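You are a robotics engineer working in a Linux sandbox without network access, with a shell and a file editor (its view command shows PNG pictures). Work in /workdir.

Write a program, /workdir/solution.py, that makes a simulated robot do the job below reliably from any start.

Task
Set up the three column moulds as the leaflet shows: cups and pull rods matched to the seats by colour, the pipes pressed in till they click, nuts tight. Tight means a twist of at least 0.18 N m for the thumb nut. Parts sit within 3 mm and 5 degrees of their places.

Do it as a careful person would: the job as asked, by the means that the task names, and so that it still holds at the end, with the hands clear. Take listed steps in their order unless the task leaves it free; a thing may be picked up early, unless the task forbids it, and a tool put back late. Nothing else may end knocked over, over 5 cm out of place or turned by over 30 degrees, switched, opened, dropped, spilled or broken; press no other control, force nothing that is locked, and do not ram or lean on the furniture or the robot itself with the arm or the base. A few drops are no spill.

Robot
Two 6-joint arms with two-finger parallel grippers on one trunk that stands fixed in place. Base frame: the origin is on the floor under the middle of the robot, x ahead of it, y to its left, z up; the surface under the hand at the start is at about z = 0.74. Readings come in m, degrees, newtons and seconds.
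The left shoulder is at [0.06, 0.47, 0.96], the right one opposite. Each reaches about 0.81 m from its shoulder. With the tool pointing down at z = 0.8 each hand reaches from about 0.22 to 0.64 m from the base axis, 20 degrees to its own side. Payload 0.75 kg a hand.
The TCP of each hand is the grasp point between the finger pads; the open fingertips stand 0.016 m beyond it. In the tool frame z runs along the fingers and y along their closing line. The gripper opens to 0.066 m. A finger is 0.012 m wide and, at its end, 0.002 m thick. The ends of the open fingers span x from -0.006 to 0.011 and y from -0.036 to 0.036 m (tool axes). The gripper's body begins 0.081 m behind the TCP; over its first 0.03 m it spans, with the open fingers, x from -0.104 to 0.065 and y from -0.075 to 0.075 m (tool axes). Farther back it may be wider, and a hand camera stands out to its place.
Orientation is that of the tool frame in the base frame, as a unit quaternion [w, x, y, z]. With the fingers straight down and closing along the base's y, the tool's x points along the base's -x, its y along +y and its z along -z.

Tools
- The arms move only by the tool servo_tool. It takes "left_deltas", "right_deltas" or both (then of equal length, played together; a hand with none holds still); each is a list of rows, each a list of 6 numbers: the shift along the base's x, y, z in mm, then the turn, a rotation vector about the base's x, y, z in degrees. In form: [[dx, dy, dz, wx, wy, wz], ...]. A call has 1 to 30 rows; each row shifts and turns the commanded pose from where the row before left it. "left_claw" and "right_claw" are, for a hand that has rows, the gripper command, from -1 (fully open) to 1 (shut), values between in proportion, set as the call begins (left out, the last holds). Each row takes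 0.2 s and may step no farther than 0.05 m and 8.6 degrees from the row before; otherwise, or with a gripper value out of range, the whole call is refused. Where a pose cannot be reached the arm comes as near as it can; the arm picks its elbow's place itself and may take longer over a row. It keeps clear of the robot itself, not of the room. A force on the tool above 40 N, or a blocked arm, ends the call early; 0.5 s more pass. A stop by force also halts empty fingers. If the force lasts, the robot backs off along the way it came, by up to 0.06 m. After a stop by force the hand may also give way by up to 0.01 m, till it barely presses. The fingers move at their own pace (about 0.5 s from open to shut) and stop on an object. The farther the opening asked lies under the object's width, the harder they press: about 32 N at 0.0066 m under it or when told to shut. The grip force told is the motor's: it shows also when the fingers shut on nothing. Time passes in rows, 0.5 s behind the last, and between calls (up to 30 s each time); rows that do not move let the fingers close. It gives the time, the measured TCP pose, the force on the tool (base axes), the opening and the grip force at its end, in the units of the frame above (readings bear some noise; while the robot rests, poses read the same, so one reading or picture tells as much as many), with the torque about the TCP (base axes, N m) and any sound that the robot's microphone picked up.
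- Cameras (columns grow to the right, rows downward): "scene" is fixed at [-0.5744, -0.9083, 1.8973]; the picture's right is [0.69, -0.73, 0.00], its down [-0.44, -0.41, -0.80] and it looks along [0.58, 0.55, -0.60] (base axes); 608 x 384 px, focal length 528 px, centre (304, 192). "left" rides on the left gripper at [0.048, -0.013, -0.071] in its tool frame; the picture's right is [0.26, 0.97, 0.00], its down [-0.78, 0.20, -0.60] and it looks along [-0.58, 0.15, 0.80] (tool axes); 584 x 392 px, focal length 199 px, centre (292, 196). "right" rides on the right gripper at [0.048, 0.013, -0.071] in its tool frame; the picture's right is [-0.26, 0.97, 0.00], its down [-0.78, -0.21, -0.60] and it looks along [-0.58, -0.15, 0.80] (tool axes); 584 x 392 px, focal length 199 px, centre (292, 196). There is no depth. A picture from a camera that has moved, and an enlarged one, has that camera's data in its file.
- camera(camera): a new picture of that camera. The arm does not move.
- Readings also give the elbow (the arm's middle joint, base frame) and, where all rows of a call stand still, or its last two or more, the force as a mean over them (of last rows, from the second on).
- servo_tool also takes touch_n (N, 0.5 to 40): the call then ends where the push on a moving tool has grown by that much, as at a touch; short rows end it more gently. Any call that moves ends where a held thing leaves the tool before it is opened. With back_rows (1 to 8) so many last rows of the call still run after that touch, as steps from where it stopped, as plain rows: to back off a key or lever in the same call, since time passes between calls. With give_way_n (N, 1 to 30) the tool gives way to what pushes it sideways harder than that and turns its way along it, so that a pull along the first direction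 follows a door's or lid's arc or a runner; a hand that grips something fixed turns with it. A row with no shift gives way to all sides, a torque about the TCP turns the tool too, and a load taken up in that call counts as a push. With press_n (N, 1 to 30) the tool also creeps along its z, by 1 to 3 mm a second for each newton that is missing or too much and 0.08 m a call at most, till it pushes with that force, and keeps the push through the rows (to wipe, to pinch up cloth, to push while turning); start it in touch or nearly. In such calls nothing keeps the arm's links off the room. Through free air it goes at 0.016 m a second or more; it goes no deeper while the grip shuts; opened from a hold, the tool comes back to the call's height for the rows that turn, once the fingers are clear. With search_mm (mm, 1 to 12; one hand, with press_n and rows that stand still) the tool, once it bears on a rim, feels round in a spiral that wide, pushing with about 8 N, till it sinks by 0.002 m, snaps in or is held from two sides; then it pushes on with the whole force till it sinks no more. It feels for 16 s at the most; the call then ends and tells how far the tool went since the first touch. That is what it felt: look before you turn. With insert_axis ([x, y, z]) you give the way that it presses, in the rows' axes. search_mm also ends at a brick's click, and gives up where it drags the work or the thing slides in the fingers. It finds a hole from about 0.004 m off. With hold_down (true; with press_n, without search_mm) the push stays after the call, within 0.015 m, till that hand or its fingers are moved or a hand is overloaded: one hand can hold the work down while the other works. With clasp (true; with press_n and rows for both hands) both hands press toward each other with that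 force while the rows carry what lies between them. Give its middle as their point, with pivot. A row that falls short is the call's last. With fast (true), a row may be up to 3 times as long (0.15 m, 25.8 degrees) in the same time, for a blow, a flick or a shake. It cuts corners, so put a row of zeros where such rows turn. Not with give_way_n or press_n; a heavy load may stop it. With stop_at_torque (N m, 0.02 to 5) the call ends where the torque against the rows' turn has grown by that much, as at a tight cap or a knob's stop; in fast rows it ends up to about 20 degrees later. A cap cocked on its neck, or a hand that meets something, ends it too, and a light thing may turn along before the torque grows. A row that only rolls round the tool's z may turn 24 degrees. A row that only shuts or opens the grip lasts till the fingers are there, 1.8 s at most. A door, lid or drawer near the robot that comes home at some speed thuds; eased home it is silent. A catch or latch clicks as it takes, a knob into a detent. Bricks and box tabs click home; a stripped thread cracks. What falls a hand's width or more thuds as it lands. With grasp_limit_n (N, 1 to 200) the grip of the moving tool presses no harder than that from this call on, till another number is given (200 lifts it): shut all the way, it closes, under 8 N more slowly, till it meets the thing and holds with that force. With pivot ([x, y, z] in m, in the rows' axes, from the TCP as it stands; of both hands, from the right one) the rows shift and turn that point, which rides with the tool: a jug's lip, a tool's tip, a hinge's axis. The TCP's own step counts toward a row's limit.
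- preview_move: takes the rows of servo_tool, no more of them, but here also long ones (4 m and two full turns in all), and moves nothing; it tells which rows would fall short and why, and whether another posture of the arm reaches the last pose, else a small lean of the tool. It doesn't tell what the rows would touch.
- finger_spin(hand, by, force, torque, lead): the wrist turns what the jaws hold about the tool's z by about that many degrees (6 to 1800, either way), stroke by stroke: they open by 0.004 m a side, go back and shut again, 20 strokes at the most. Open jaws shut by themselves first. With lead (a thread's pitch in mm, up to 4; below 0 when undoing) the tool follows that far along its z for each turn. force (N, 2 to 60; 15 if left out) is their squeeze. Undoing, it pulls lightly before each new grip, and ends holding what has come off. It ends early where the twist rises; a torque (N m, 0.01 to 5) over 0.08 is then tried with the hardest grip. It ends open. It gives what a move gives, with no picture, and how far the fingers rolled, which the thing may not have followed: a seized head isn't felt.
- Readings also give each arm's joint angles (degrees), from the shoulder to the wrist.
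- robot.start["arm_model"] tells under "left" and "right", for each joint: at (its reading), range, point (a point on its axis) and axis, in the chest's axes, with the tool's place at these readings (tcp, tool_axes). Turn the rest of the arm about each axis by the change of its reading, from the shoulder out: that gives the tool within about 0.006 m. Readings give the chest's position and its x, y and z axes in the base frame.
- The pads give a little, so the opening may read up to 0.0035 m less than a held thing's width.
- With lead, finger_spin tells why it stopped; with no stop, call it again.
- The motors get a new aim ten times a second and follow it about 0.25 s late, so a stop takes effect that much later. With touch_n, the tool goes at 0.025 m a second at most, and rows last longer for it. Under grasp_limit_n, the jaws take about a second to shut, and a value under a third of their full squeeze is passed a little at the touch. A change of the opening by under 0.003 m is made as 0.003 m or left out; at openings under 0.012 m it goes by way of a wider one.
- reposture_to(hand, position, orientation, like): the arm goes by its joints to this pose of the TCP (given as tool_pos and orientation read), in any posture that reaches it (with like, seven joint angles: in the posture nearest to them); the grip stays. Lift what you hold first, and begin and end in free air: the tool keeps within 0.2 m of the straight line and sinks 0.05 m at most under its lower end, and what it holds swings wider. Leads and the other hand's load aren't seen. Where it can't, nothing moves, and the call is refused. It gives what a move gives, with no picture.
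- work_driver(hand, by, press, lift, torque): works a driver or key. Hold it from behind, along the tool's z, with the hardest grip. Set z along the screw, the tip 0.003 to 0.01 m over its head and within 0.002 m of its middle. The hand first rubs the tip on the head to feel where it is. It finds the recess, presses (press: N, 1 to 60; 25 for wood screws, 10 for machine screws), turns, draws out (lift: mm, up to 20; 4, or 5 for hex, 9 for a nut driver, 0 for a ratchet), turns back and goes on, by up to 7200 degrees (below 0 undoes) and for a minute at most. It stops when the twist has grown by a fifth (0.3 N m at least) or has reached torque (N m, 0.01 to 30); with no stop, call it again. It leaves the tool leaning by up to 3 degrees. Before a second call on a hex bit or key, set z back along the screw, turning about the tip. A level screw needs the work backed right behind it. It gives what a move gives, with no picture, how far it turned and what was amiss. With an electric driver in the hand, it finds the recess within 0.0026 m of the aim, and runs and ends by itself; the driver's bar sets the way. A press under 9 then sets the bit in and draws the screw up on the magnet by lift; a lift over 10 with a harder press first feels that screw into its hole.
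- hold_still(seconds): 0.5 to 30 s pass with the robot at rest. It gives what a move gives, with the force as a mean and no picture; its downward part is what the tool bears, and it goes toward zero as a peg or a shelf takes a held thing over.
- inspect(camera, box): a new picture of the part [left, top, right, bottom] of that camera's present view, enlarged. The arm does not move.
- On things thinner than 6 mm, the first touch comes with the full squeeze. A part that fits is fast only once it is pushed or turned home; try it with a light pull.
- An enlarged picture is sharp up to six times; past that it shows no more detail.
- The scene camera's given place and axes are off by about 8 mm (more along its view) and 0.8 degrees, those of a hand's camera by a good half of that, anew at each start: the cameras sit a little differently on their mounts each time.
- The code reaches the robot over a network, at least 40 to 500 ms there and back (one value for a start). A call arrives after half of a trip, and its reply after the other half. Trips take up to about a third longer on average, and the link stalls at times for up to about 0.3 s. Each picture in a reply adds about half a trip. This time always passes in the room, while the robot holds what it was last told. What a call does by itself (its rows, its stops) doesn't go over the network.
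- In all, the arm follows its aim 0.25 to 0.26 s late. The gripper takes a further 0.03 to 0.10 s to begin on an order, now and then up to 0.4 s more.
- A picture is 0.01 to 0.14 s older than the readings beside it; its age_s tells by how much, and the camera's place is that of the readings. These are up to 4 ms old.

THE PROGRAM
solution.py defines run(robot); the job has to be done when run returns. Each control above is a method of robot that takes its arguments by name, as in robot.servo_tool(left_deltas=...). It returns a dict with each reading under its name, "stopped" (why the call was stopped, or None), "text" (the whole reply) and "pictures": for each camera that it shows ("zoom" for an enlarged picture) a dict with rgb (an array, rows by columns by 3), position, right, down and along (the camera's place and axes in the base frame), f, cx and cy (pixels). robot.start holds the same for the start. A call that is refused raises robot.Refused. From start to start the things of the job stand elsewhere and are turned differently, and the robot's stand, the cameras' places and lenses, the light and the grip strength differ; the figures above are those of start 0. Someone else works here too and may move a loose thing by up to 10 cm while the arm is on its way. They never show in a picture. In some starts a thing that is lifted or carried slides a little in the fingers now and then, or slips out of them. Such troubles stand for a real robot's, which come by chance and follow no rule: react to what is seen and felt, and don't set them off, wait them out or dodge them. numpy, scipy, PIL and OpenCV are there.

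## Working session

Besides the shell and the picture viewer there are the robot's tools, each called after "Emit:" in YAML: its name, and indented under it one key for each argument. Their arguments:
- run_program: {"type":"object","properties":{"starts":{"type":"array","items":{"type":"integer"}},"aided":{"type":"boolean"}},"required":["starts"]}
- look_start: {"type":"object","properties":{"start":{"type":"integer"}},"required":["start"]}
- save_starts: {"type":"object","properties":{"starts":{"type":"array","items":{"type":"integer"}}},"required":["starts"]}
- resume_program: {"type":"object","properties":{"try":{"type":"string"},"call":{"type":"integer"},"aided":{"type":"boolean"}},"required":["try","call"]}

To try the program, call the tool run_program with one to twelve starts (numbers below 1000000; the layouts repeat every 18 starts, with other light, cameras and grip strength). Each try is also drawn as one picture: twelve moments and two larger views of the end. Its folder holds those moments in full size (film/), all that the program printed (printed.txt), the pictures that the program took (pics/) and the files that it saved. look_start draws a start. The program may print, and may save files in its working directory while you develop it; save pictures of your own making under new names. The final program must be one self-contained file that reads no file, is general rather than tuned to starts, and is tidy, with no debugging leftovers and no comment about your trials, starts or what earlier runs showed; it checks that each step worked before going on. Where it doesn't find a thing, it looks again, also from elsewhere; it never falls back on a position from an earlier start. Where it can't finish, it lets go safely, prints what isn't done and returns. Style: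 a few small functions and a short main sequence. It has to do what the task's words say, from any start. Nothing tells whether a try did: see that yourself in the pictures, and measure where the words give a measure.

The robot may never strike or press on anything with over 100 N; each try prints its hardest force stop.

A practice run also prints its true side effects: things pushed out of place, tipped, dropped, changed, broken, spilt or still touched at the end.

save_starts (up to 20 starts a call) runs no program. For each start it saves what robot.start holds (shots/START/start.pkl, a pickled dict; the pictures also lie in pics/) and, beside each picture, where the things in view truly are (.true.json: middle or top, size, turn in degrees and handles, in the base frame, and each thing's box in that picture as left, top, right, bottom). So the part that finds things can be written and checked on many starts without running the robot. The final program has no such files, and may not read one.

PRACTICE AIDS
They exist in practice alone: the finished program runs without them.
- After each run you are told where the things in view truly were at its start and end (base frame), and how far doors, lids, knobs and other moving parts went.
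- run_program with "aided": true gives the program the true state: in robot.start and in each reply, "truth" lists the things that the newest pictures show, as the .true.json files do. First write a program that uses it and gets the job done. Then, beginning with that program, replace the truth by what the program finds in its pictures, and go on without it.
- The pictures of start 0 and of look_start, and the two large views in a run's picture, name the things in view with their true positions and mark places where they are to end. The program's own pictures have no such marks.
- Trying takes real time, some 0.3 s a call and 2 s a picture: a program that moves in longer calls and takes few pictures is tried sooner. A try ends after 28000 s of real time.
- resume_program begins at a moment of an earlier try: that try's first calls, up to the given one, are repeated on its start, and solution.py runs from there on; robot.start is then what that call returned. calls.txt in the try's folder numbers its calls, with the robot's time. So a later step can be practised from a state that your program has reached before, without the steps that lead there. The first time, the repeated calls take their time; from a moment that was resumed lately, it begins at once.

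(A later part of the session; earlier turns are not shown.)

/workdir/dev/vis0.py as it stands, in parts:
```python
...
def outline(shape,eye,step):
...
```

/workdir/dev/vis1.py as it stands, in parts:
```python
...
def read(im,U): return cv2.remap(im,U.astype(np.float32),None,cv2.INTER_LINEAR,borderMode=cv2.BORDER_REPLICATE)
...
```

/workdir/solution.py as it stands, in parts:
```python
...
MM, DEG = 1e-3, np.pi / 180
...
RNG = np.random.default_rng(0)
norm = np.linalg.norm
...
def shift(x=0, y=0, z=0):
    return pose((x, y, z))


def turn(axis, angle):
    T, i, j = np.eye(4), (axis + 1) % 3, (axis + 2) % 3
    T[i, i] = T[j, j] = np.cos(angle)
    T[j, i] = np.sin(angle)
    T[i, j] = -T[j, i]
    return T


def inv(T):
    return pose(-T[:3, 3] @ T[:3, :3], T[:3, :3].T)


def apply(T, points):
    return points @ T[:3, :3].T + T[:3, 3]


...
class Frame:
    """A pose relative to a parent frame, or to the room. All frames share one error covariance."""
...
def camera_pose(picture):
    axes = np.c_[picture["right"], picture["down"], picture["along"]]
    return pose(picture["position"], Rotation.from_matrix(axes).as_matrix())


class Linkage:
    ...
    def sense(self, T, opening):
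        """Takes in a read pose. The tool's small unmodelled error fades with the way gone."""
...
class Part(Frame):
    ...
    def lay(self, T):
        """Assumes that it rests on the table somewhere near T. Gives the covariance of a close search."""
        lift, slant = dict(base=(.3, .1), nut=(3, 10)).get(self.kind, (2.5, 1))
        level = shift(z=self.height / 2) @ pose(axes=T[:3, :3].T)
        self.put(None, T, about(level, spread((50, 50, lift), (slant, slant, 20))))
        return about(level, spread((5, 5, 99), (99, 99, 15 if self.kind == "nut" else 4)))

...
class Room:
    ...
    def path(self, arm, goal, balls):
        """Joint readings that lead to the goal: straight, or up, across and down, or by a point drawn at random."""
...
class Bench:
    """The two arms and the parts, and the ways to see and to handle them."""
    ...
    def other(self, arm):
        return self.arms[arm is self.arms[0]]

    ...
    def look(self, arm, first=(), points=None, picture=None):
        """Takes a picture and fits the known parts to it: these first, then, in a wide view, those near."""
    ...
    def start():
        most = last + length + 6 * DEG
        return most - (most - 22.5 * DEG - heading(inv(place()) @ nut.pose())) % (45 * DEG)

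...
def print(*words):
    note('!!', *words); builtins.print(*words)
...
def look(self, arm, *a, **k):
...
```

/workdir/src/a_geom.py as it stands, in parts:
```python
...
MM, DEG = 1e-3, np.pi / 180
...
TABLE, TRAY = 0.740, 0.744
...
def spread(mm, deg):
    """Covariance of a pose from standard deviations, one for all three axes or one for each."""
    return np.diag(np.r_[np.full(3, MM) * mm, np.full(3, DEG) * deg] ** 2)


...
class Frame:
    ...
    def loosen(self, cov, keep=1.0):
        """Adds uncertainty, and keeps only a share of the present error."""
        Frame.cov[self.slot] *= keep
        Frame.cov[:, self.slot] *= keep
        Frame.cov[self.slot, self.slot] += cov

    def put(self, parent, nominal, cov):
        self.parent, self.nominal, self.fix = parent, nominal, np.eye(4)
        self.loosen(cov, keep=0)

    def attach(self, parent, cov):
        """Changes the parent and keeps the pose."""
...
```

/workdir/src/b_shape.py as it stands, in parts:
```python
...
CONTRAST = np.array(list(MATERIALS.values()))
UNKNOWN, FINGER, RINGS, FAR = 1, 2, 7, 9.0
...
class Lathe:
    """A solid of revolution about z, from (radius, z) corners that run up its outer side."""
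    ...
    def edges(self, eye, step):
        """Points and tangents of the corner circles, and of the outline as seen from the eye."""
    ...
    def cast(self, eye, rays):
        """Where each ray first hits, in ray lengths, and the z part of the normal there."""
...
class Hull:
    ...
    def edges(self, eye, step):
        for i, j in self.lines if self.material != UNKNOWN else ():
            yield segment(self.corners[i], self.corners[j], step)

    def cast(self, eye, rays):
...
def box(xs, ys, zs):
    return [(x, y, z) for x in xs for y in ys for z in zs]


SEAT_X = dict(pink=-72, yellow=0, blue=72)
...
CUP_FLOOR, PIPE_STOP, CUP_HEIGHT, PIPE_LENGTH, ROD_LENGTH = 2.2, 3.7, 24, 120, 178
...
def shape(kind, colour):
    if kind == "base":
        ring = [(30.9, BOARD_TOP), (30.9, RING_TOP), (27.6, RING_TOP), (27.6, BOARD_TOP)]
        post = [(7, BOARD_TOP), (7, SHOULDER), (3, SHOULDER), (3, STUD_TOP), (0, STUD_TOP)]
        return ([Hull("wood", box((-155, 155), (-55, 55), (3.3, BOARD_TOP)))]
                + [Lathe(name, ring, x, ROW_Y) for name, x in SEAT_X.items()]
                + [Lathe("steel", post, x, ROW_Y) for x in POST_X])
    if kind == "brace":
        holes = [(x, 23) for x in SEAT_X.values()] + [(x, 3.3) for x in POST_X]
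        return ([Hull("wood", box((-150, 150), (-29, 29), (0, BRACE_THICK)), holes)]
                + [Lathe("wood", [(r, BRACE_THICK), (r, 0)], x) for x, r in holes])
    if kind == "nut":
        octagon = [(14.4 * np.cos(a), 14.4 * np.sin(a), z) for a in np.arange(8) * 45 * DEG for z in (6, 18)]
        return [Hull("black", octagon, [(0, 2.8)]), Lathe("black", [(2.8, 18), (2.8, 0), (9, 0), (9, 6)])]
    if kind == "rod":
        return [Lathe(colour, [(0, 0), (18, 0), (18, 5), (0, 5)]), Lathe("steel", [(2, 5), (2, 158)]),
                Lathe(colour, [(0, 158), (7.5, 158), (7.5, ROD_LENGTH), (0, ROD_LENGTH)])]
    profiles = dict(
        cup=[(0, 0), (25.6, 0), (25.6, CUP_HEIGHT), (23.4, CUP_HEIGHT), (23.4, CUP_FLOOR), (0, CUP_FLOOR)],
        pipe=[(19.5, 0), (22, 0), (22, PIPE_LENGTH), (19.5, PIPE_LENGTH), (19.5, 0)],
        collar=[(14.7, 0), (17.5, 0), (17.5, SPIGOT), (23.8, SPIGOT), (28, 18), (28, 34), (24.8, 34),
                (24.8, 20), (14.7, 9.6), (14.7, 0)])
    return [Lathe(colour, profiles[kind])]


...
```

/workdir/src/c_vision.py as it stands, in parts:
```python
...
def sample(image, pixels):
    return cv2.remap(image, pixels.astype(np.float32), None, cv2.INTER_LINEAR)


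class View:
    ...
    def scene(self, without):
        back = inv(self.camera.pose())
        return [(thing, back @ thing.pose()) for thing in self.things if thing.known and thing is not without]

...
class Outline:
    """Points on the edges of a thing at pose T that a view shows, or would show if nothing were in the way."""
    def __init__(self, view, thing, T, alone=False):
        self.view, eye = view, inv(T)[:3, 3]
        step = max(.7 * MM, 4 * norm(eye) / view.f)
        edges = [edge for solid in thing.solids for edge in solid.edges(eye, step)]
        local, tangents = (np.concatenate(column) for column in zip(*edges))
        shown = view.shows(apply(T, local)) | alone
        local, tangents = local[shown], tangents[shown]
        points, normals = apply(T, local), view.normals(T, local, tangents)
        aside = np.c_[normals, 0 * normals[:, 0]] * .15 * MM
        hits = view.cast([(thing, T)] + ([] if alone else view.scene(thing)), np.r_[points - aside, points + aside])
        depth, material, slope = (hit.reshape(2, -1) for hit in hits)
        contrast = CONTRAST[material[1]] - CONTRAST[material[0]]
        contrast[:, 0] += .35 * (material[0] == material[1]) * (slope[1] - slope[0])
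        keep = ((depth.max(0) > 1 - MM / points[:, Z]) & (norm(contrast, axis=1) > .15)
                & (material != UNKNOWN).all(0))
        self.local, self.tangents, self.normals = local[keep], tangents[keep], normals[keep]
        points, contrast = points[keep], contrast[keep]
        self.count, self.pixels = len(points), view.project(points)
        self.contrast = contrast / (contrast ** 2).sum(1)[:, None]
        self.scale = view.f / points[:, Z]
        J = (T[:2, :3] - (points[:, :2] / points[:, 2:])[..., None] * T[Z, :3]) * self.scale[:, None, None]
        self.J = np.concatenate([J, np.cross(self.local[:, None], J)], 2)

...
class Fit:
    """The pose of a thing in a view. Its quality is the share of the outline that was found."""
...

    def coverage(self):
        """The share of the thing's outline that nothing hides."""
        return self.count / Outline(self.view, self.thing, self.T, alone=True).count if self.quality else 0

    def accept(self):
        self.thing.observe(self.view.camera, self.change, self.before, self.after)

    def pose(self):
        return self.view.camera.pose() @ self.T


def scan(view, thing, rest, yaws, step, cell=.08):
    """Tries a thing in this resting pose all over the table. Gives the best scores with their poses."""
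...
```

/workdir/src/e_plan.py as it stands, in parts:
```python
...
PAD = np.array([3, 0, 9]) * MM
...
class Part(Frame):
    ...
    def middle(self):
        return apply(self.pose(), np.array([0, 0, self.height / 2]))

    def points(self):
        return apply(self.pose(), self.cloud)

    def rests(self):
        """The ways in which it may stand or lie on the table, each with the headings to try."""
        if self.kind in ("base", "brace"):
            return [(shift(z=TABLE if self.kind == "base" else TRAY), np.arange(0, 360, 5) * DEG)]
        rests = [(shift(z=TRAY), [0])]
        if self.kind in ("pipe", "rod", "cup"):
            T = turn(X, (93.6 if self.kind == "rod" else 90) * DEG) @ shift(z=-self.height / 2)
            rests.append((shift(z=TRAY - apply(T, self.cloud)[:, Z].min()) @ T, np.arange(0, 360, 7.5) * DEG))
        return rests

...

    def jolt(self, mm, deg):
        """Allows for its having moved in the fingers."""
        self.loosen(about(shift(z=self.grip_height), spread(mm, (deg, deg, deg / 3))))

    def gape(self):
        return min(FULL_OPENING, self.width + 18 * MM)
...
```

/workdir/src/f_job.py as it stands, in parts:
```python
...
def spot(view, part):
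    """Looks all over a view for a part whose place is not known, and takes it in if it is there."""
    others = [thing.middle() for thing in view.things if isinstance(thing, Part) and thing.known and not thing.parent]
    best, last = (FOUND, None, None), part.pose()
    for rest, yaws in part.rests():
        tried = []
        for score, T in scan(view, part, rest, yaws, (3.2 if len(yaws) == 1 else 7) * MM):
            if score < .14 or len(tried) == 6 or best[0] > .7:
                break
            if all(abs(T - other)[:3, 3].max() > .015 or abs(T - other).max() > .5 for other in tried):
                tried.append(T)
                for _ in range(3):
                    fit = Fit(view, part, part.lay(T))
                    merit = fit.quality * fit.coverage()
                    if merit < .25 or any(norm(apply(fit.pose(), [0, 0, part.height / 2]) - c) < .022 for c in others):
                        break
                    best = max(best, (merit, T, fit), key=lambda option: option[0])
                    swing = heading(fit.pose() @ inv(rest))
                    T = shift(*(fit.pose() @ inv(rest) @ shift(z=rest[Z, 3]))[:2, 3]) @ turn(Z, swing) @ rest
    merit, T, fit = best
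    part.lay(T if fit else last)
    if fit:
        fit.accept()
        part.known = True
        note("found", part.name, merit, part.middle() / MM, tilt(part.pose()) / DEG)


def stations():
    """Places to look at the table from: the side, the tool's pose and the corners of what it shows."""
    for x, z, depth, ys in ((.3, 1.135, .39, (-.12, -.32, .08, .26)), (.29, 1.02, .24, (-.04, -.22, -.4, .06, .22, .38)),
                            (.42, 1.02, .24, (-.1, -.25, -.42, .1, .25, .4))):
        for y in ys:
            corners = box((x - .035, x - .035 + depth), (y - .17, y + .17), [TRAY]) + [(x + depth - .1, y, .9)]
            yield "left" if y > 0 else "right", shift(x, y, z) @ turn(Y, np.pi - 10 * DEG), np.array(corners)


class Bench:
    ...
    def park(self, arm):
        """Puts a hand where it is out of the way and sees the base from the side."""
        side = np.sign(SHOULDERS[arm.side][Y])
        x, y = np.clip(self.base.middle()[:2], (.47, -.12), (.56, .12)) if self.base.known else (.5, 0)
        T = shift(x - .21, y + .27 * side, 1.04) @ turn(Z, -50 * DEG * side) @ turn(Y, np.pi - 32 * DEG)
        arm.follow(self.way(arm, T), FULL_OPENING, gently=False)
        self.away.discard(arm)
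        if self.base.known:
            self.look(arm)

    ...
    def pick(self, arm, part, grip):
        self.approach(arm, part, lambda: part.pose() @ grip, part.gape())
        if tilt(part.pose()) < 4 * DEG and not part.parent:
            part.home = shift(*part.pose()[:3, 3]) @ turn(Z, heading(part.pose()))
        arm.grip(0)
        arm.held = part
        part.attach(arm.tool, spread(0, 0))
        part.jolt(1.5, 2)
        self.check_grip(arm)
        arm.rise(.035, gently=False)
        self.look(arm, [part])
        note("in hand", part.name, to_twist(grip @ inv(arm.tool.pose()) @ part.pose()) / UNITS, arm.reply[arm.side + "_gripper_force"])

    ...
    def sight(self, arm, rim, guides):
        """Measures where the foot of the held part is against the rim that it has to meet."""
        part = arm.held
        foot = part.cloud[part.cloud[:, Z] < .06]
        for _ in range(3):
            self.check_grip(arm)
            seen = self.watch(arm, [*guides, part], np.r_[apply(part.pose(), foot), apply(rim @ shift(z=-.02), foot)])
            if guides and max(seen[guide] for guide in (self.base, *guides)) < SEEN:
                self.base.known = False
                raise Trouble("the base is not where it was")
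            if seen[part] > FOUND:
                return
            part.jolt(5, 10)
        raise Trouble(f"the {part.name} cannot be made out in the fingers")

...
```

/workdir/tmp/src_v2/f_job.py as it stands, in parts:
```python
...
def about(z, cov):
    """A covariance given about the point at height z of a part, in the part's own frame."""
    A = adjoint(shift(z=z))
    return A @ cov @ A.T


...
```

View /workdir/tmp/a.png

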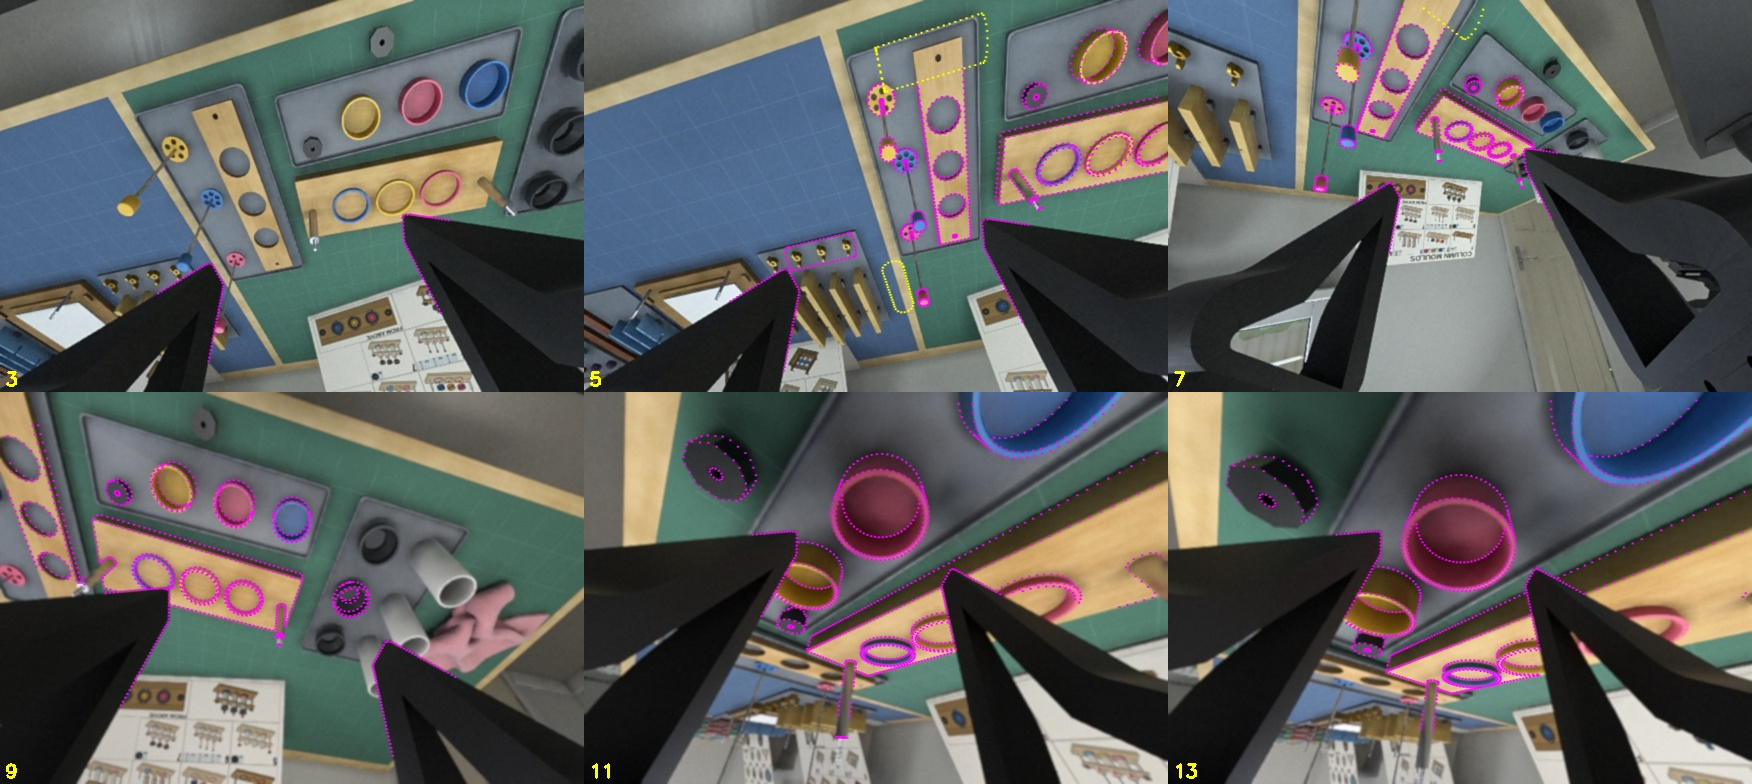

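```bash
cd /workdir; ./vw 021_start3 228 230 237 239 240 249; W=150 ./lg 021_start3 | grep -E "^ *#2(29|3[0-8]) "
```

```text
 #229 t660 L9} [452.3 216. 889.7] F [1.1, -0.7, 3.4] o 61.9 
 #231 t663 L7} [450.8 215.7 886.9] F [1.9, -1.9, 0.9] o 61.9 
 #232 t667 L11} [452.5 215.6 860.9] F [0.7, 0.5, 2.8] o 61.9 
 #233 t670 L7} [452.4 215.6 858.2] F [1.3, -0.7, 2.8] o 61.9 
 #234 t672 L6} [451.1 215.1 856.8] F [2.0, -0.1, 2.0] o 61.9 
 #235 t674 L3, c: 1.0} [449.8 215.5 856.1] F [-0.08, 0.48, 2.72] o 42.9 
 #236 t676 L5} [447.8 215.8 886.8] F [0.2, -0.1, -4.1] o 42.9 
 #238 t684 L27} [516. -40.5 925.8] F [2.0, -1.3, 2.8] o 42.9 
```

View /workdir/tmp/a.png

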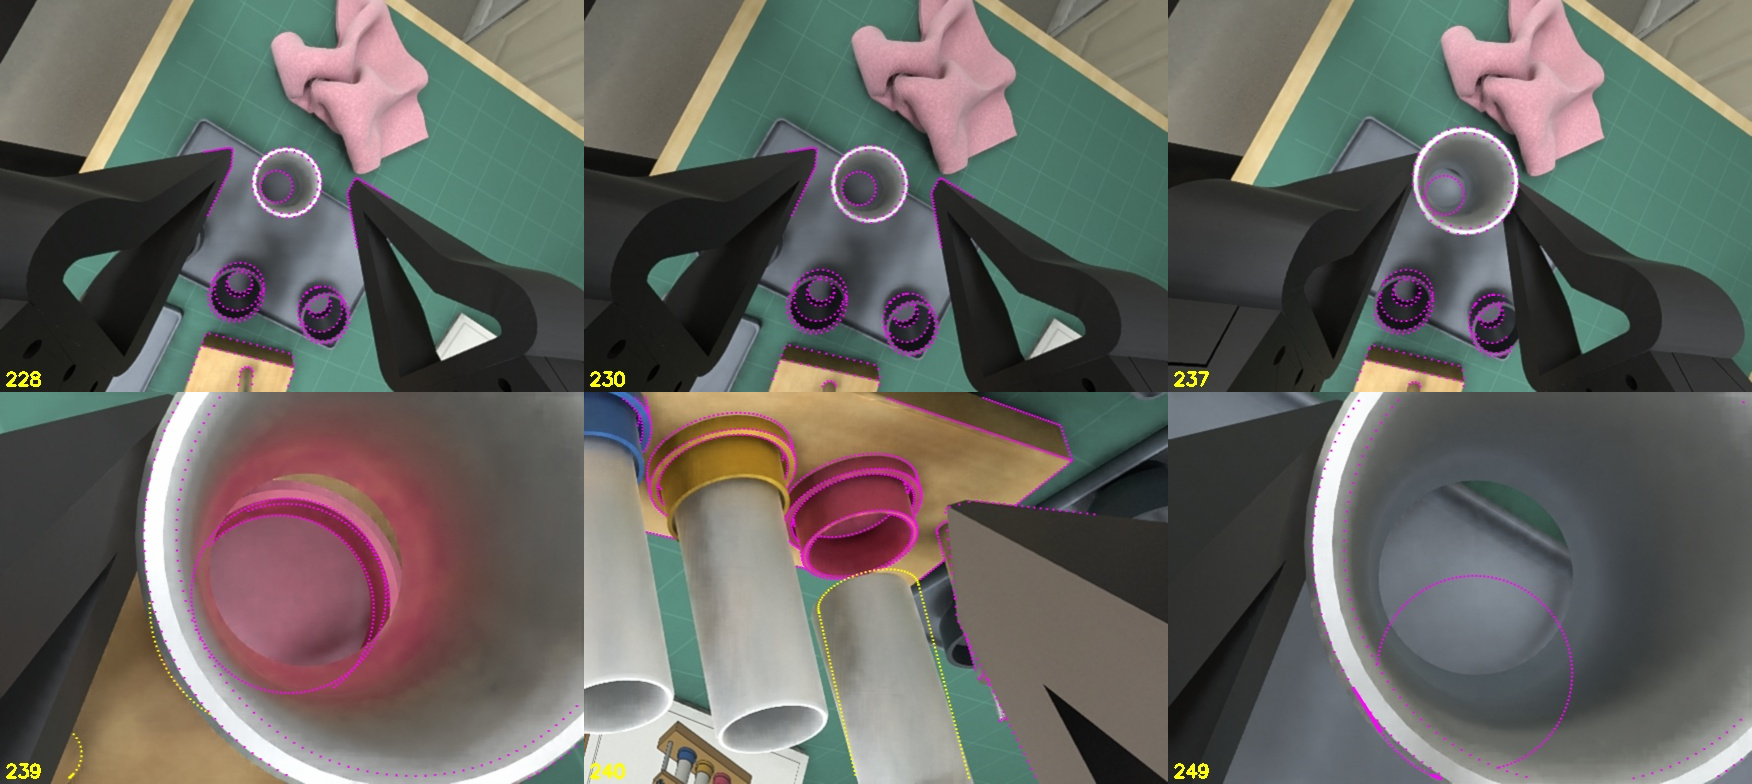

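```bash
cd /workdir; ls runs/021_start0/pics | head -8; python3 - <<'E'
def sub(path, a, b):
    s=open(path).read(); assert s.count(a)==1,(path,a,s.count(a)); open(path,'w').write(s.replace(a,b))
sub('src/b_shape.py','''    profiles = dict(
''','''    if kind == "pipe":
        dim_bore = Lathe("unknown", [(0, 12), (19.4, 12), (19.4, PIPE_LENGTH - 12), (0, PIPE_LENGTH - 12)])
        return [Lathe(colour, [(19.5, 0), (22, 0), (22, PIPE_LENGTH), (19.5, PIPE_LENGTH), (19.5, 0)]), dim_bore]
    profiles = dict(
''')
sub('src/b_shape.py','''        pipe=[(19.5, 0), (22, 0), (22, PIPE_LENGTH), (19.5, PIPE_LENGTH), (19.5, 0)],
''','')
sub('src/b_shape.py','''        for i, j in self.lines if self.material != UNKNOWN else ():''','''        for i, j in self.lines:''')
sub('src/c_vision.py','for solid in thing.solids for edge in solid.edges(eye, step)]','for solid in thing.solids if solid.material != UNKNOWN for edge in solid.edges(eye, step)]')
sub('src/c_vision.py','''    def accept(self):
''','''    def tones(self):
        """The tones of some pixels inside the outline, each with the material that belongs there."""
        ends = self.outline.pixels[RNG.integers(self.count, size=(2, 300))]
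        pixels = ends[0] + RNG.uniform(size=(300, 1)) * (ends[1] - ends[0])
        rays = np.c_[(pixels - self.view.centre) / self.view.f, np.ones(300)]
        depth, material, _ = self.view.cast([(self.thing, self.T)], rays)
        own = (depth < self.view.cast(self.view.scene(self.thing), rays)[0]) & (material == self.thing.solids[0].material)
        return sample(self.view.tone, pixels[None])[0][own]

    def accept(self):
''')
E
cat > tmp/sets.py <<'E'
import sys,json,pickle,time,os,glob
os.chdir('/workdir/tmp');exec(open('/workdir/solution.py').read())
np.set_printoptions(suppress=True,linewidth=200,precision=2)
class R: Refused=Exception
def load(st):
    Frame.frames,Frame.cov=[],np.zeros((0,0));r=R();views=[]
    truth=json.load(open(f'/workdir/shots/{st%18}/pics/000_scene.true.json'))['things']
    if st>=18:
        D=pickle.load(open(f'/workdir/runs/020_start{st}/sur.pkl','rb'));r.start=D['start'];views=[D['views'][i][:2] for i in (3,0,1,2)]
    else:
        r.start=pickle.load(open(f'/workdir/shots/{st}/start.pkl','rb'));d=f'/workdir/runs/021_start{st}'
        log=open(d+'/log.txt').read();n=int(log.split('== put_cup')[1].split()[2]);sides={int(l.split()[1][1:]):l.split()[2] for l in log.splitlines() if l.startswith('   look')}
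        for f in sorted(glob.glob(d+'/pics/*_zoom.png')):
            k=int(os.path.basename(f).split('_')[0])
            if k<=n:
                p=json.load(open(f[:-3]+'json'));p['rgb']=cv2.imread(f)[...,::-1];views.append((sides[k],p))
    return Bench(r),views,truth
def show(b,side,p):
    arm=b.arms[side=='right'];arm.sense(camera_pose(p)@inv(arm.camera.nominal),.066)
    o=b.other(arm);o.sense(shift(.25,.5*(1 if side=='right' else -1),1.1)@turn(Y,np.pi),.066)
    return b.look(arm,b.parts,picture=p)
def dist(part,c,truth):
    return min([norm(t['centre']-c) for t in truth if part.kind in t['name'].split()[-1] and (part.colour not in SEAT_X or part.colour in t['name'])]+[1])
E
cat > tmp/col2.py <<'E'
exec(open('/workdir/tmp/sets.py').read())
_rests=Part.rests
for st in map(int,sys.argv[1:]):
    b,views,truth=load(st);wood=None
    for side,p in views:
        view=show(b,side,p);seen=set()
        for part in b.parts:
            if part.known or (part.name in seen): continue
            rests=part.rests()[:2 if part.kind=='pipe' else 1];ok=False
            for ri,(rest,yaws) in enumerate(rests):
                if ri: yaws=yaws[:24]
                tried=[]
                for score,T in scan(view,part,rest,yaws,(3.2 if len(yaws)==1 else 7)*MM):
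                    if score<.14 or len(tried)==6 or ok: break
                    if all(abs(T-o)[:3,3].max()>.015 or abs(T-o).max()>.5 for o in tried):
                        tried.append(T);fit=Fit(view,part,part.lay(T));m=fit.quality*fit.coverage()
                        if m<.3: continue
                        true=dist(part,apply(fit.pose(),[0,0,part.height/2]),truth)<.028;t=fit.tones()
                        if len(t)<5: continue
                        if part.kind=='base' and true: wood=np.median(t,0)
                        if wood is not None: print(st,part.name.replace(' ','_')+'L'*ri,true,'%.2f'%m,*['%.2f'%x for x in np.r_[wood,np.percentile(t[:,0],[25,75])-wood[0],np.median(t[:,1:],0),np.percentile(norm(t[:,1:]-np.median(t[:,1:],0),axis=1),80)]])
                        if true and m>.45: fit.accept();part.known=ok=True
            if not ok: seen.add(part.name)
E
./build; (python3 tmp/col2.py 0 1 3 18 19 20 25 > tmp/d1.txt 2>&1 &); python3 tmp/col2.py 5 8 13 21 22 28 30 > tmp/d2.txt 2>&1; sleep 20; cat > tmp/dsum.py <<'E'
import collections,numpy as np
np.set_printoptions(suppress=True,linewidth=200,precision=2)
D=collections.defaultdict(list)
for f in ('tmp/d1.txt','tmp/d2.txt'):
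    for l in open(f):
        w=l.split()
        if len(w)==12: D[w[1],w[2]].append([float(x) for x in w[3:]]+[int(w[0])])
        else: print(l[:150].rstrip())
A=np.array(D['base','True']);print('wood',A[:,1:4].min(0),A[:,1:4].max(0))
for k in sorted(D):
    A=np.array(D[k])[:,[0,4,5,6,7,8]];print(k,len(A),A.min(0),A.max(0))
for k in (('pipeL','True'),('pipeL','False'),('pipe','False')): print(k);print(np.array(sorted(D[k])[::-1])[:14,[9,0,4,5,6,7,8]] if D[k] else '')
E
python3 tmp/dsum.py | head -70
```

```text
000_left.json
000_left.png
000_right.json
000_right.png
000_scene.json
000_scene.png
003_zoom.json
003_zoom.png
Traceback (most recent call last):
  File "/workdir/tmp/col2.py", line 4, in <module>
    b,views,truth=load(st);wood=None
                  ~~~~^^^^
  File "<string>", line 16, in load
KeyError: 6
Traceback (most recent call last):
  File "/workdir/tmp/col2.py", line 4, in <module>
    b,views,truth=load(st);wood=None
                  ~~~~^^^^
  File "<string>", line 16, in load
KeyError: 4Traceback (most recent call last):
  File "/workdir/tmp/dsum.py", line 9, in <module>
    A=np.array(D['base','True']);print('wood',A[:,1:4].min(0),A[:,1:4].max(0))
                                              ~^^^^^^^
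IndexError: too many indices for array: array is 1-dimensional, but 2 were indexed
```

```bash
cd /workdir; ls runs/021_start0/pics | grep png | sed -n 4,9p | tr '\n' ' '; grep "look" runs/021_start0/log.txt | head -7 | cut -c1-22 | tr '\n' ' '; python3 - <<'E'
s=open('tmp/sets.py').read()
a=s.index("        log=open");b=s.index("    return Bench")
s=s[:a]+'''        log=open(d+'/log.txt').read().split('== put_cup')[0];sides=[l.split()[2] for l in log.splitlines() if l.startswith('   look')][2:]
        for side,f in zip(sides,[f for f in sorted(glob.glob(d+'/pics/*.png')) if '/000_' not in f]):
            p=json.load(open(f[:-3]+'json'));p['rgb']=cv2.imread(f)[...,::-1]
            if 'zoom' in f: views.append((side,p))
'''+s[b:]
open('tmp/sets.py','w').write(s)
E
(python3 tmp/col2.py 0 1 3 18 19 20 25 > tmp/d1.txt 2>&1 &); python3 tmp/col2.py 5 8 13 21 22 28 30 > tmp/d2.txt 2>&1; sleep 25;python3 tmp/dsum.py | head -70
```

```text
003_zoom.png 006_zoom.png 008_right.png 011_zoom.png 013_left.png 016_right.png    look #0 left fin:1.    look #0 right fin:1    look #3 right fin:0    look #5 right fin:0    look #7 right fin:0    look #9 left fin:1.    look #11 left fin:0 wood [4.95 0.08 0.29] [5.4  0.22 0.43]
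('base', 'True') 14 [ 0.35 -0.13  0.03  0.08  0.29  0.08] [ 0.79 -0.05  0.11  0.22  0.43  0.17]
('blue_cup', 'True') 16 [ 0.3  -0.89 -0.38 -0.37 -0.37  0.11] [ 0.94 -0.36 -0.   -0.12 -0.18  0.35]
('blue_rod', 'False') 1 [ 0.67 -0.59 -0.17 -0.32 -0.24  0.15] [ 0.67 -0.59 -0.17 -0.32 -0.24  0.15]
('blue_rod', 'True') 11 [ 0.35 -0.75 -0.33 -0.43 -0.39  0.12] [ 0.74 -0.3   0.1  -0.26 -0.24  0.16]
('brace', 'False') 1 [ 0.36 -0.39  0.01  0.1   0.26  0.5 ] [ 0.36 -0.39  0.01  0.1   0.26  0.5 ]
('brace', 'True') 14 [ 0.43 -0.65 -0.07  0.02  0.18  0.08] [ 0.96 -0.14  0.3   0.21  0.42  0.17]
('collar', 'True') 41 [ 0.37 -1.73 -1.21 -0.11 -0.1   0.02] [ 0.81 -1.02 -0.59  0.04  0.04  0.05]
('nut', 'False') 27 [ 0.3  -1.53 -1.16 -0.34 -0.28  0.03] [ 0.5  -0.43 -0.05  0.39  0.45  0.65]
('nut', 'True') 22 [ 0.52 -1.43 -0.94 -0.09 -0.09  0.01] [ 0.96 -0.66 -0.32  0.04  0.06  0.15]
('pink_cup', 'True') 13 [ 0.53 -0.7  -0.23  0.34 -0.2   0.22] [ 0.97 -0.16  0.08  0.6  -0.05  0.35]
('pink_rod', 'True') 15 [ 0.31 -0.53 -0.18  0.28 -0.22  0.12] [ 0.77 -0.07  0.27  0.72 -0.07  0.3 ]
('pipe', 'False') 63 [ 0.3  -1.01 -0.32 -0.41 -0.22  0.01] [0.56 0.03 0.26 0.17 0.38 0.56]
('pipe', 'True') 38 [ 0.31 -0.58 -0.26 -0.07 -0.06  0.03] [0.86 0.24 0.48 0.03 0.09 0.08]
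('pipeL', 'False') 133 [ 0.3  -1.01 -0.48 -0.39 -0.27  0.02] [0.68 0.03 0.28 0.17 0.35 0.56]
('pipeL', 'True') 4 [ 0.56 -0.3   0.42 -0.02  0.    0.02] [0.95 0.13 0.48 0.03 0.06 0.12]
('yellow_cup', 'True') 13 [ 0.56 -0.77 -0.18  0.13  0.4   0.23] [ 0.92 -0.32  0.05  0.25  0.65  0.51]
('yellow_rod', 'True') 11 [ 0.48 -0.51 -0.15  0.06  0.5   0.16] [ 0.69 -0.26  0.2   0.21  0.65  0.34]
('pipeL', 'True')
[[ 0.    0.95 -0.01  0.42 -0.02  0.    0.02]
 [25.    0.6  -0.3   0.42  0.01  0.06  0.03]
 [18.    0.56  0.13  0.48  0.    0.02  0.12]
 [18.    0.56 -0.06  0.48  0.03  0.04  0.09]]
('pipeL', 'False')
[[21.    0.68 -0.32 -0.01 -0.01  0.2   0.27]
 [ 1.    0.68  0.03  0.21  0.09  0.14  0.27]
 [ 8.    0.68 -0.52 -0.15  0.07  0.24  0.34]
 [21.    0.64 -0.14  0.16  0.07  0.29  0.28]
 [21.    0.61 -0.15  0.05  0.14  0.21  0.28]
 [25.    0.61 -0.49 -0.23  0.01  0.22  0.32]
 [30.    0.6  -0.43 -0.09  0.04  0.17  0.56]
 [19.    0.6  -0.45 -0.1   0.01  0.04  0.31]
 [ 8.    0.57 -0.54 -0.21 -0.04 -0.02  0.39]
 [18.    0.54 -0.43 -0.05  0.02  0.03  0.26]
 [30.    0.53 -0.51 -0.05 -0.07  0.08  0.32]
 [19.    0.53 -0.55 -0.14 -0.01 -0.01  0.4 ]
 [25.    0.52 -0.36 -0.1   0.16  0.15  0.27]
 [ 8.    0.52 -0.4  -0.21 -0.08 -0.08  0.13]]
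('pipe', 'False')
[[ 5.    0.56 -0.19  0.07  0.14  0.25  0.17]
 [21.    0.48 -0.33  0.25  0.    0.19  0.3 ]
 [18.    0.46 -0.51 -0.15  0.04  0.06  0.11]
 [30.    0.41 -1.01 -0.15 -0.04  0.04  0.2 ]
 [ 5.    0.39 -0.17 -0.08  0.01 -0.04  0.01]
 [30.    0.39 -0.41 -0.01  0.1   0.27  0.24]
 [19.    0.39 -0.48 -0.07  0.1   0.21  0.3 ]
 [ 0.    0.39 -0.6  -0.32 -0.06 -0.06  0.06]
 [21.    0.38 -0.8   0.13 -0.01  0.18  0.3 ]
 [ 1.    0.38 -0.42  0.15 -0.09  0.2   0.29]
 [20.    0.38 -0.27  0.06  0.17  0.38  0.35]
 [20.    0.38 -0.78 -0.28  0.01  0.19  0.34]
 [19.    0.37 -0.62 -0.11 -0.21  0.12  0.34]
 [ 1.    0.37  0.03  0.13 -0.07 -0.07  0.26]]
```

```bash
cd /workdir; python3 - <<'E'
def sub(path, a, b):
    s=open(path).read(); assert s.count(a)==1,(path,a,s.count(a)); open(path,'w').write(s.replace(a,b))
c='src/c_vision.py';e='src/e_plan.py';f='src/f_job.py';d='src/d_arm.py';g='src/g_job.py'
s=open(c).read();a=s.index('    def coverage(self):');b=s.index('    def accept(self):')
open(c,'w').write(s[:a]+'''    def merit(self):
        """The quality, less for what is hidden of the outline and for what is off colour inside it."""
        if not self.quality:
            return 0
        material, ends = self.thing.solids[0].material, self.outline.pixels[RNG.integers(self.count, size=(2, 400))]
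        pixels = ends[0] + RNG.uniform(size=(400, 1)) * (ends[1] - ends[0])
        rays = np.c_[(pixels - self.view.centre) / self.view.f, np.ones(400)]
        inside = self.view.cast([(self.thing, self.T)], rays)[1] == material
        inside &= self.view.cast([(self.thing, self.T)] + self.view.scene(self.thing), rays)[1] == material
        hues, hue = sample(self.view.tone, pixels[None])[0][inside, 1:], CONTRAST[material, 1:]
        pure = norm(hues[:, None] - np.outer((.4, .7, 1, 1.3), hue), axis=2).min(1) < .17 + .15 * norm(hue)
        whole = Outline(self.view, self.thing, self.T, alone=True).count
        return self.quality * self.count / whole * min(1, 1.15 * pure.sum() / max(1, len(pure))) ** 2

'''+s[b:])
sub(e,'''            return [(shift(z=TABLE if self.kind == "base" else TRAY), np.arange(0, 360, 5) * DEG)]
''','''            return [(shift(z=TABLE if self.kind == "base" else TRAY), np.arange(0, round_trip, 5) * DEG)]
''')
sub(e,'''        if self.kind in ("base", "brace"):
''','''        round_trip = 180 if self.kind in ("brace", "pipe") else 360
        if self.kind in ("base", "brace"):
''')
sub(e,'np.arange(0, 360, 7.5) * DEG','np.arange(0, round_trip, 9) * DEG')
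sub(e,'''    def jolt(self, mm, deg):
        """Allows for its having moved in the fingers."""
        self.loosen(about(shift(z=self.grip_height), spread(mm, (deg, deg, deg / 3))))
''','''    def jolt(self, mm, deg):
        """Allows for its having slid and swung between the pads of the tool that holds it."""
        pads = inv(self.pose()) @ self.parent.pose() @ pose(PAD)
        self.loosen(about(pads, spread((mm, mm / 5, mm), (deg / 3, deg, deg / 3))))
''')
sub(f,'merit = fit.quality * fit.coverage()','merit = fit.merit()')
sub(f,'''        part.attach(arm.tool, spread(0, 0))
        part.jolt(1.5, 2)
''','''        part.put(arm.tool, inv(grip), spread(0, 0))
        part.jolt(2, 2.5)
''')
sub(f,'''        """Measures where the foot of the held part is against the rim that it has to meet."""
        part = arm.held
        foot = part.cloud[part.cloud[:, Z] < .06]
''','''        """Measures where the held part is against the rim that its foot has to meet."""
        part = arm.held
        foot = part.cloud[part.cloud[:, Z] < .03]
''')
sub(f,'np.r_[apply(part.pose(), foot), apply','np.r_[part.points(), apply')
sub(f,'turn(Y, np.pi - 32 * DEG)','turn(Y, np.pi - 46 * DEG)')
sub(f,'((.3, 1.135, .39, (-.12, -.32, .08, .26)), (.29, 1.02, .24,','((.31, 1.14, .39, (-.12, -.32, .08, .26)), (.3, 1.02, .24,')
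sub(f,'(.42, 1.02, .24, (-.1,','(.43, 1.02, .24, (-.1,')
sub(f,'box((x - .035, x - .035 + depth),','box((x - .045, x - .045 + depth),')
sub(f,'turn(Y, np.pi - 10 * DEG)','turn(Y, np.pi - 16 * DEG)')
E
cat > tmp/det.py <<'E'
exec(open('/workdir/tmp/sets.py').read())
def note(*w): OUT.append((w[1],w[2],w[3],w[4]))
for st in map(int,sys.argv[1:]):
    b,views,truth=load(st);OUT=[];t0=time.time()
    for side,p in views:
        view=show(b,side,p);lost=[p for p in b.parts if not p.known]
        for part in lost:
            if (b.base.known or part is b.base) and not [t for t in lost[:lost.index(part)] if t.name==part.name and not t.known]: spot(view,part)
    print(st,len(views),'missing',[p.name for p in b.parts if not p.known],'false',[(p.name,p.middle()) for p in b.parts if p.known and dist(p,p.middle(),truth)>.028],'low',[(o[0],round(o[1],2)) for o in OUT if o[1]<.52],'%.0fs'%(time.time()-t0))
E
./build; (python3 tmp/det.py 0 1 3 18 19 20 25 23 24 > tmp/d1.txt 2>&1 &); python3 tmp/det.py 5 8 13 21 22 28 30 26 27 > tmp/d2.txt 2>&1; sleep 25; cat tmp/d1.txt tmp/d2.txt | sed 's/np.float64//g' | cut -c1-200 | head -24
```

```text
5 4 missing [] false [('pipe', array([ 0.34, -0.05,  0.76]))] low [('nut', (0.51))] 42s
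8 3 missing [] false [('pipe', array([ 0.55, -0.51,  0.77]))] low [('collar', (0.49)), ('pipe', (0.5))] 36s
13 5 missing [] false [] low [] 47s
21 4 missing ['pink rod'] false [] low [('yellow rod', (0.49)), ('blue rod', (0.5))] 68s
22 4 missing ['pink rod'] false [('blue cup', array([ 0.28, -0.45,  0.77])), ('blue rod', array([ 0.49, -0.37,  0.83])), ('nut', array([ 0.23, -0.2 ,  0.75]))] low [('nut', (0.5))] 77s
28 4 missing ['base', 'brace', 'pink cup', 'yellow cup', 'blue cup', 'collar', 'collar', 'collar', 'pipe', 'pipe', 'pipe', 'pink rod', 'yellow rod', 'blue rod', 'nut', 'nut'] false [] low [] 27s
30 4 missing ['pink rod'] false [('blue cup', array([ 0.28, -0.5 ,  0.77]))] low [] 69s
26 4 missing ['pink rod', 'nut'] false [('pipe', array([ 0.34, -0.09,  0.77]))] low [('pipe', (0.5))] 81s
27 4 missing ['pink rod'] false [] low [('collar', (0.49))] 59s
```

```bash
cd /workdir; cat tmp/d1.txt | sed 's/np.float64//g' | cut -c1-200 | head -9; cat > tmp/col2.py <<'E'
exec(open('/workdir/tmp/sets.py').read())
for st in map(int,sys.argv[1:]):
    b,views,truth=load(st)
    for side,p in views:
        view=show(b,side,p);seen=set()
        for part in b.parts:
            if part.known or (part.name in seen) or not (b.base.known or part is b.base): continue
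            rests=part.rests()[:2 if part.name in('pipe','blue cup') else 1];ok=False
            for ri,(rest,yaws) in enumerate(rests):
                tried=[]
                for score,T in scan(view,part,rest,yaws,(3.2 if len(yaws)==1 else 7)*MM):
                    if score<.14 or len(tried)==5 or ok: break
                    if all(abs(T-o)[:3,3].max()>.015 or abs(T-o).max()>.5 for o in tried):
                        tried.append(T);fit=Fit(view,part,part.lay(T));m=fit.merit()
                        if not fit.quality: continue
                        true=dist(part,apply(fit.pose(),[0,0,part.height/2]),truth)<.028;o=fit.outline
                        cov=fit.count/Outline(view,part,fit.T,alone=True).count
                        if m>.3 or true: print(st,part.name.replace(' ','_')+'L'*ri,true,*['%.2f'%x for x in (m,fit.quality*cov,score,o.score(np.zeros((1,6)),1)[0]*cov,o.score(np.zeros((1,6)),2)[0]*cov)],flush=True)
                        if true and fit.quality*cov>.47: fit.accept();part.known=ok=True
            if not ok: seen.add(part.name)
E
(python3 tmp/col2.py 0 1 18 25 26 > tmp/d1.txt 2>&1 &); python3 tmp/col2.py 5 8 22 30 > tmp/d2.txt 2>&1; sleep 25; cat > tmp/dsum.py <<'E'
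import collections,numpy as np
np.set_printoptions(suppress=True,linewidth=200,precision=2)
D=collections.defaultdict(list)
for f in ('tmp/d1.txt','tmp/d2.txt'):
    for l in open(f):
        w=l.split()
        if len(w)==8 and (w[2]=='False' or float(w[4])>.47): D[w[1],w[2]].append([float(x) for x in w[3:]])
print('merit q*cov scan s1 s2')
for k in sorted(D):
    A=np.array(D[k]);print(k,len(A),*((A.min(0),np.median(A,0)) if k[1]=='True' else (A.max(0),)))
E
python3 tmp/dsum.py | head -40
```

```text
0 3 missing [] false [('blue cup', array([ 0.55, -0.5 ,  0.77])), ('pipe', array([ 0.51, -0.54,  0.77])), ('pipe', array([ 0.71, -0.2 ,  0.77]))] low [('pipe', (0.5)), ('pipe', (0.48))] 34s
1 2 missing ['pipe', 'pipe'] false [('pipe', array([0.48, 0.25, 0.77]))] low [('pipe', (0.51)), ('blue rod', (0.5))] 35s
3 7 missing [] false [] low [] 88s
18 4 missing ['pink rod'] false [] low [] 76s
19 4 missing [] false [] low [('pink rod', (0.49))] 65s
20 4 missing ['pink rod'] false [] low [] 68s
25 4 missing [] false [] low [('pink rod', (0.51))] 58s
23 4 missing ['brace', 'pink rod', 'yellow rod', 'blue rod', 'nut', 'nut'] false [] low [] 62s
24 4 missing ['pink rod', 'blue rod'] false [] low [('pipe', (0.5)), ('pipe', (0.51))] 74s
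merit q*cov scan s1 s2
('base', 'True') 9 [0.54 0.54 0.2  0.42 0.48] [0.73 0.73 0.28 0.57 0.59]
('blue_cup', 'True') 9 [0.53 0.53 0.42 0.43 0.46] [0.84 0.84 0.65 0.68 0.73]
('blue_cupL', 'False') 7 [0.53 0.53 0.46 0.36 0.45]
('blue_rod', 'False') 1 [0.67 0.67 0.36 0.4  0.43]
('blue_rod', 'True') 8 [0.5  0.5  0.24 0.25 0.29] [0.64 0.64 0.36 0.4  0.45]
('brace', 'True') 9 [0.63 0.63 0.32 0.51 0.57] [0.87 0.87 0.63 0.72 0.78]
('collar', 'True') 27 [0.49 0.49 0.23 0.36 0.36] [0.71 0.71 0.49 0.54 0.54]
('nut', 'False') 1 [0.3  0.3  0.22 0.21 0.18]
('nut', 'True') 16 [0.56 0.56 0.27 0.39 0.35] [0.84 0.84 0.57 0.61 0.57]
('pink_cup', 'True') 9 [0.53 0.53 0.4  0.38 0.42] [0.94 0.94 0.68 0.73 0.78]
('pink_rod', 'True') 5 [0.49 0.49 0.32 0.31 0.38] [0.67 0.67 0.4  0.42 0.49]
('pipe', 'False') 6 [0.38 0.46 0.35 0.3  0.34]
('pipe', 'True') 19 [0.53 0.53 0.25 0.33 0.16] [0.69 0.69 0.44 0.49 0.36]
('pipeL', 'False') 20 [0.5  0.54 0.64 0.53 0.58]
('pipeL', 'True') 4 [0.56 0.56 0.54 0.54 0.57] [0.67 0.67 0.56 0.65 0.68]
('yellow_cup', 'True') 9 [0.58 0.58 0.51 0.48 0.53] [0.85 0.85 0.61 0.66 0.72]
('yellow_rod', 'True') 9 [0.54 0.54 0.21 0.29 0.38] [0.64 0.64 0.4  0.43 0.51]
```

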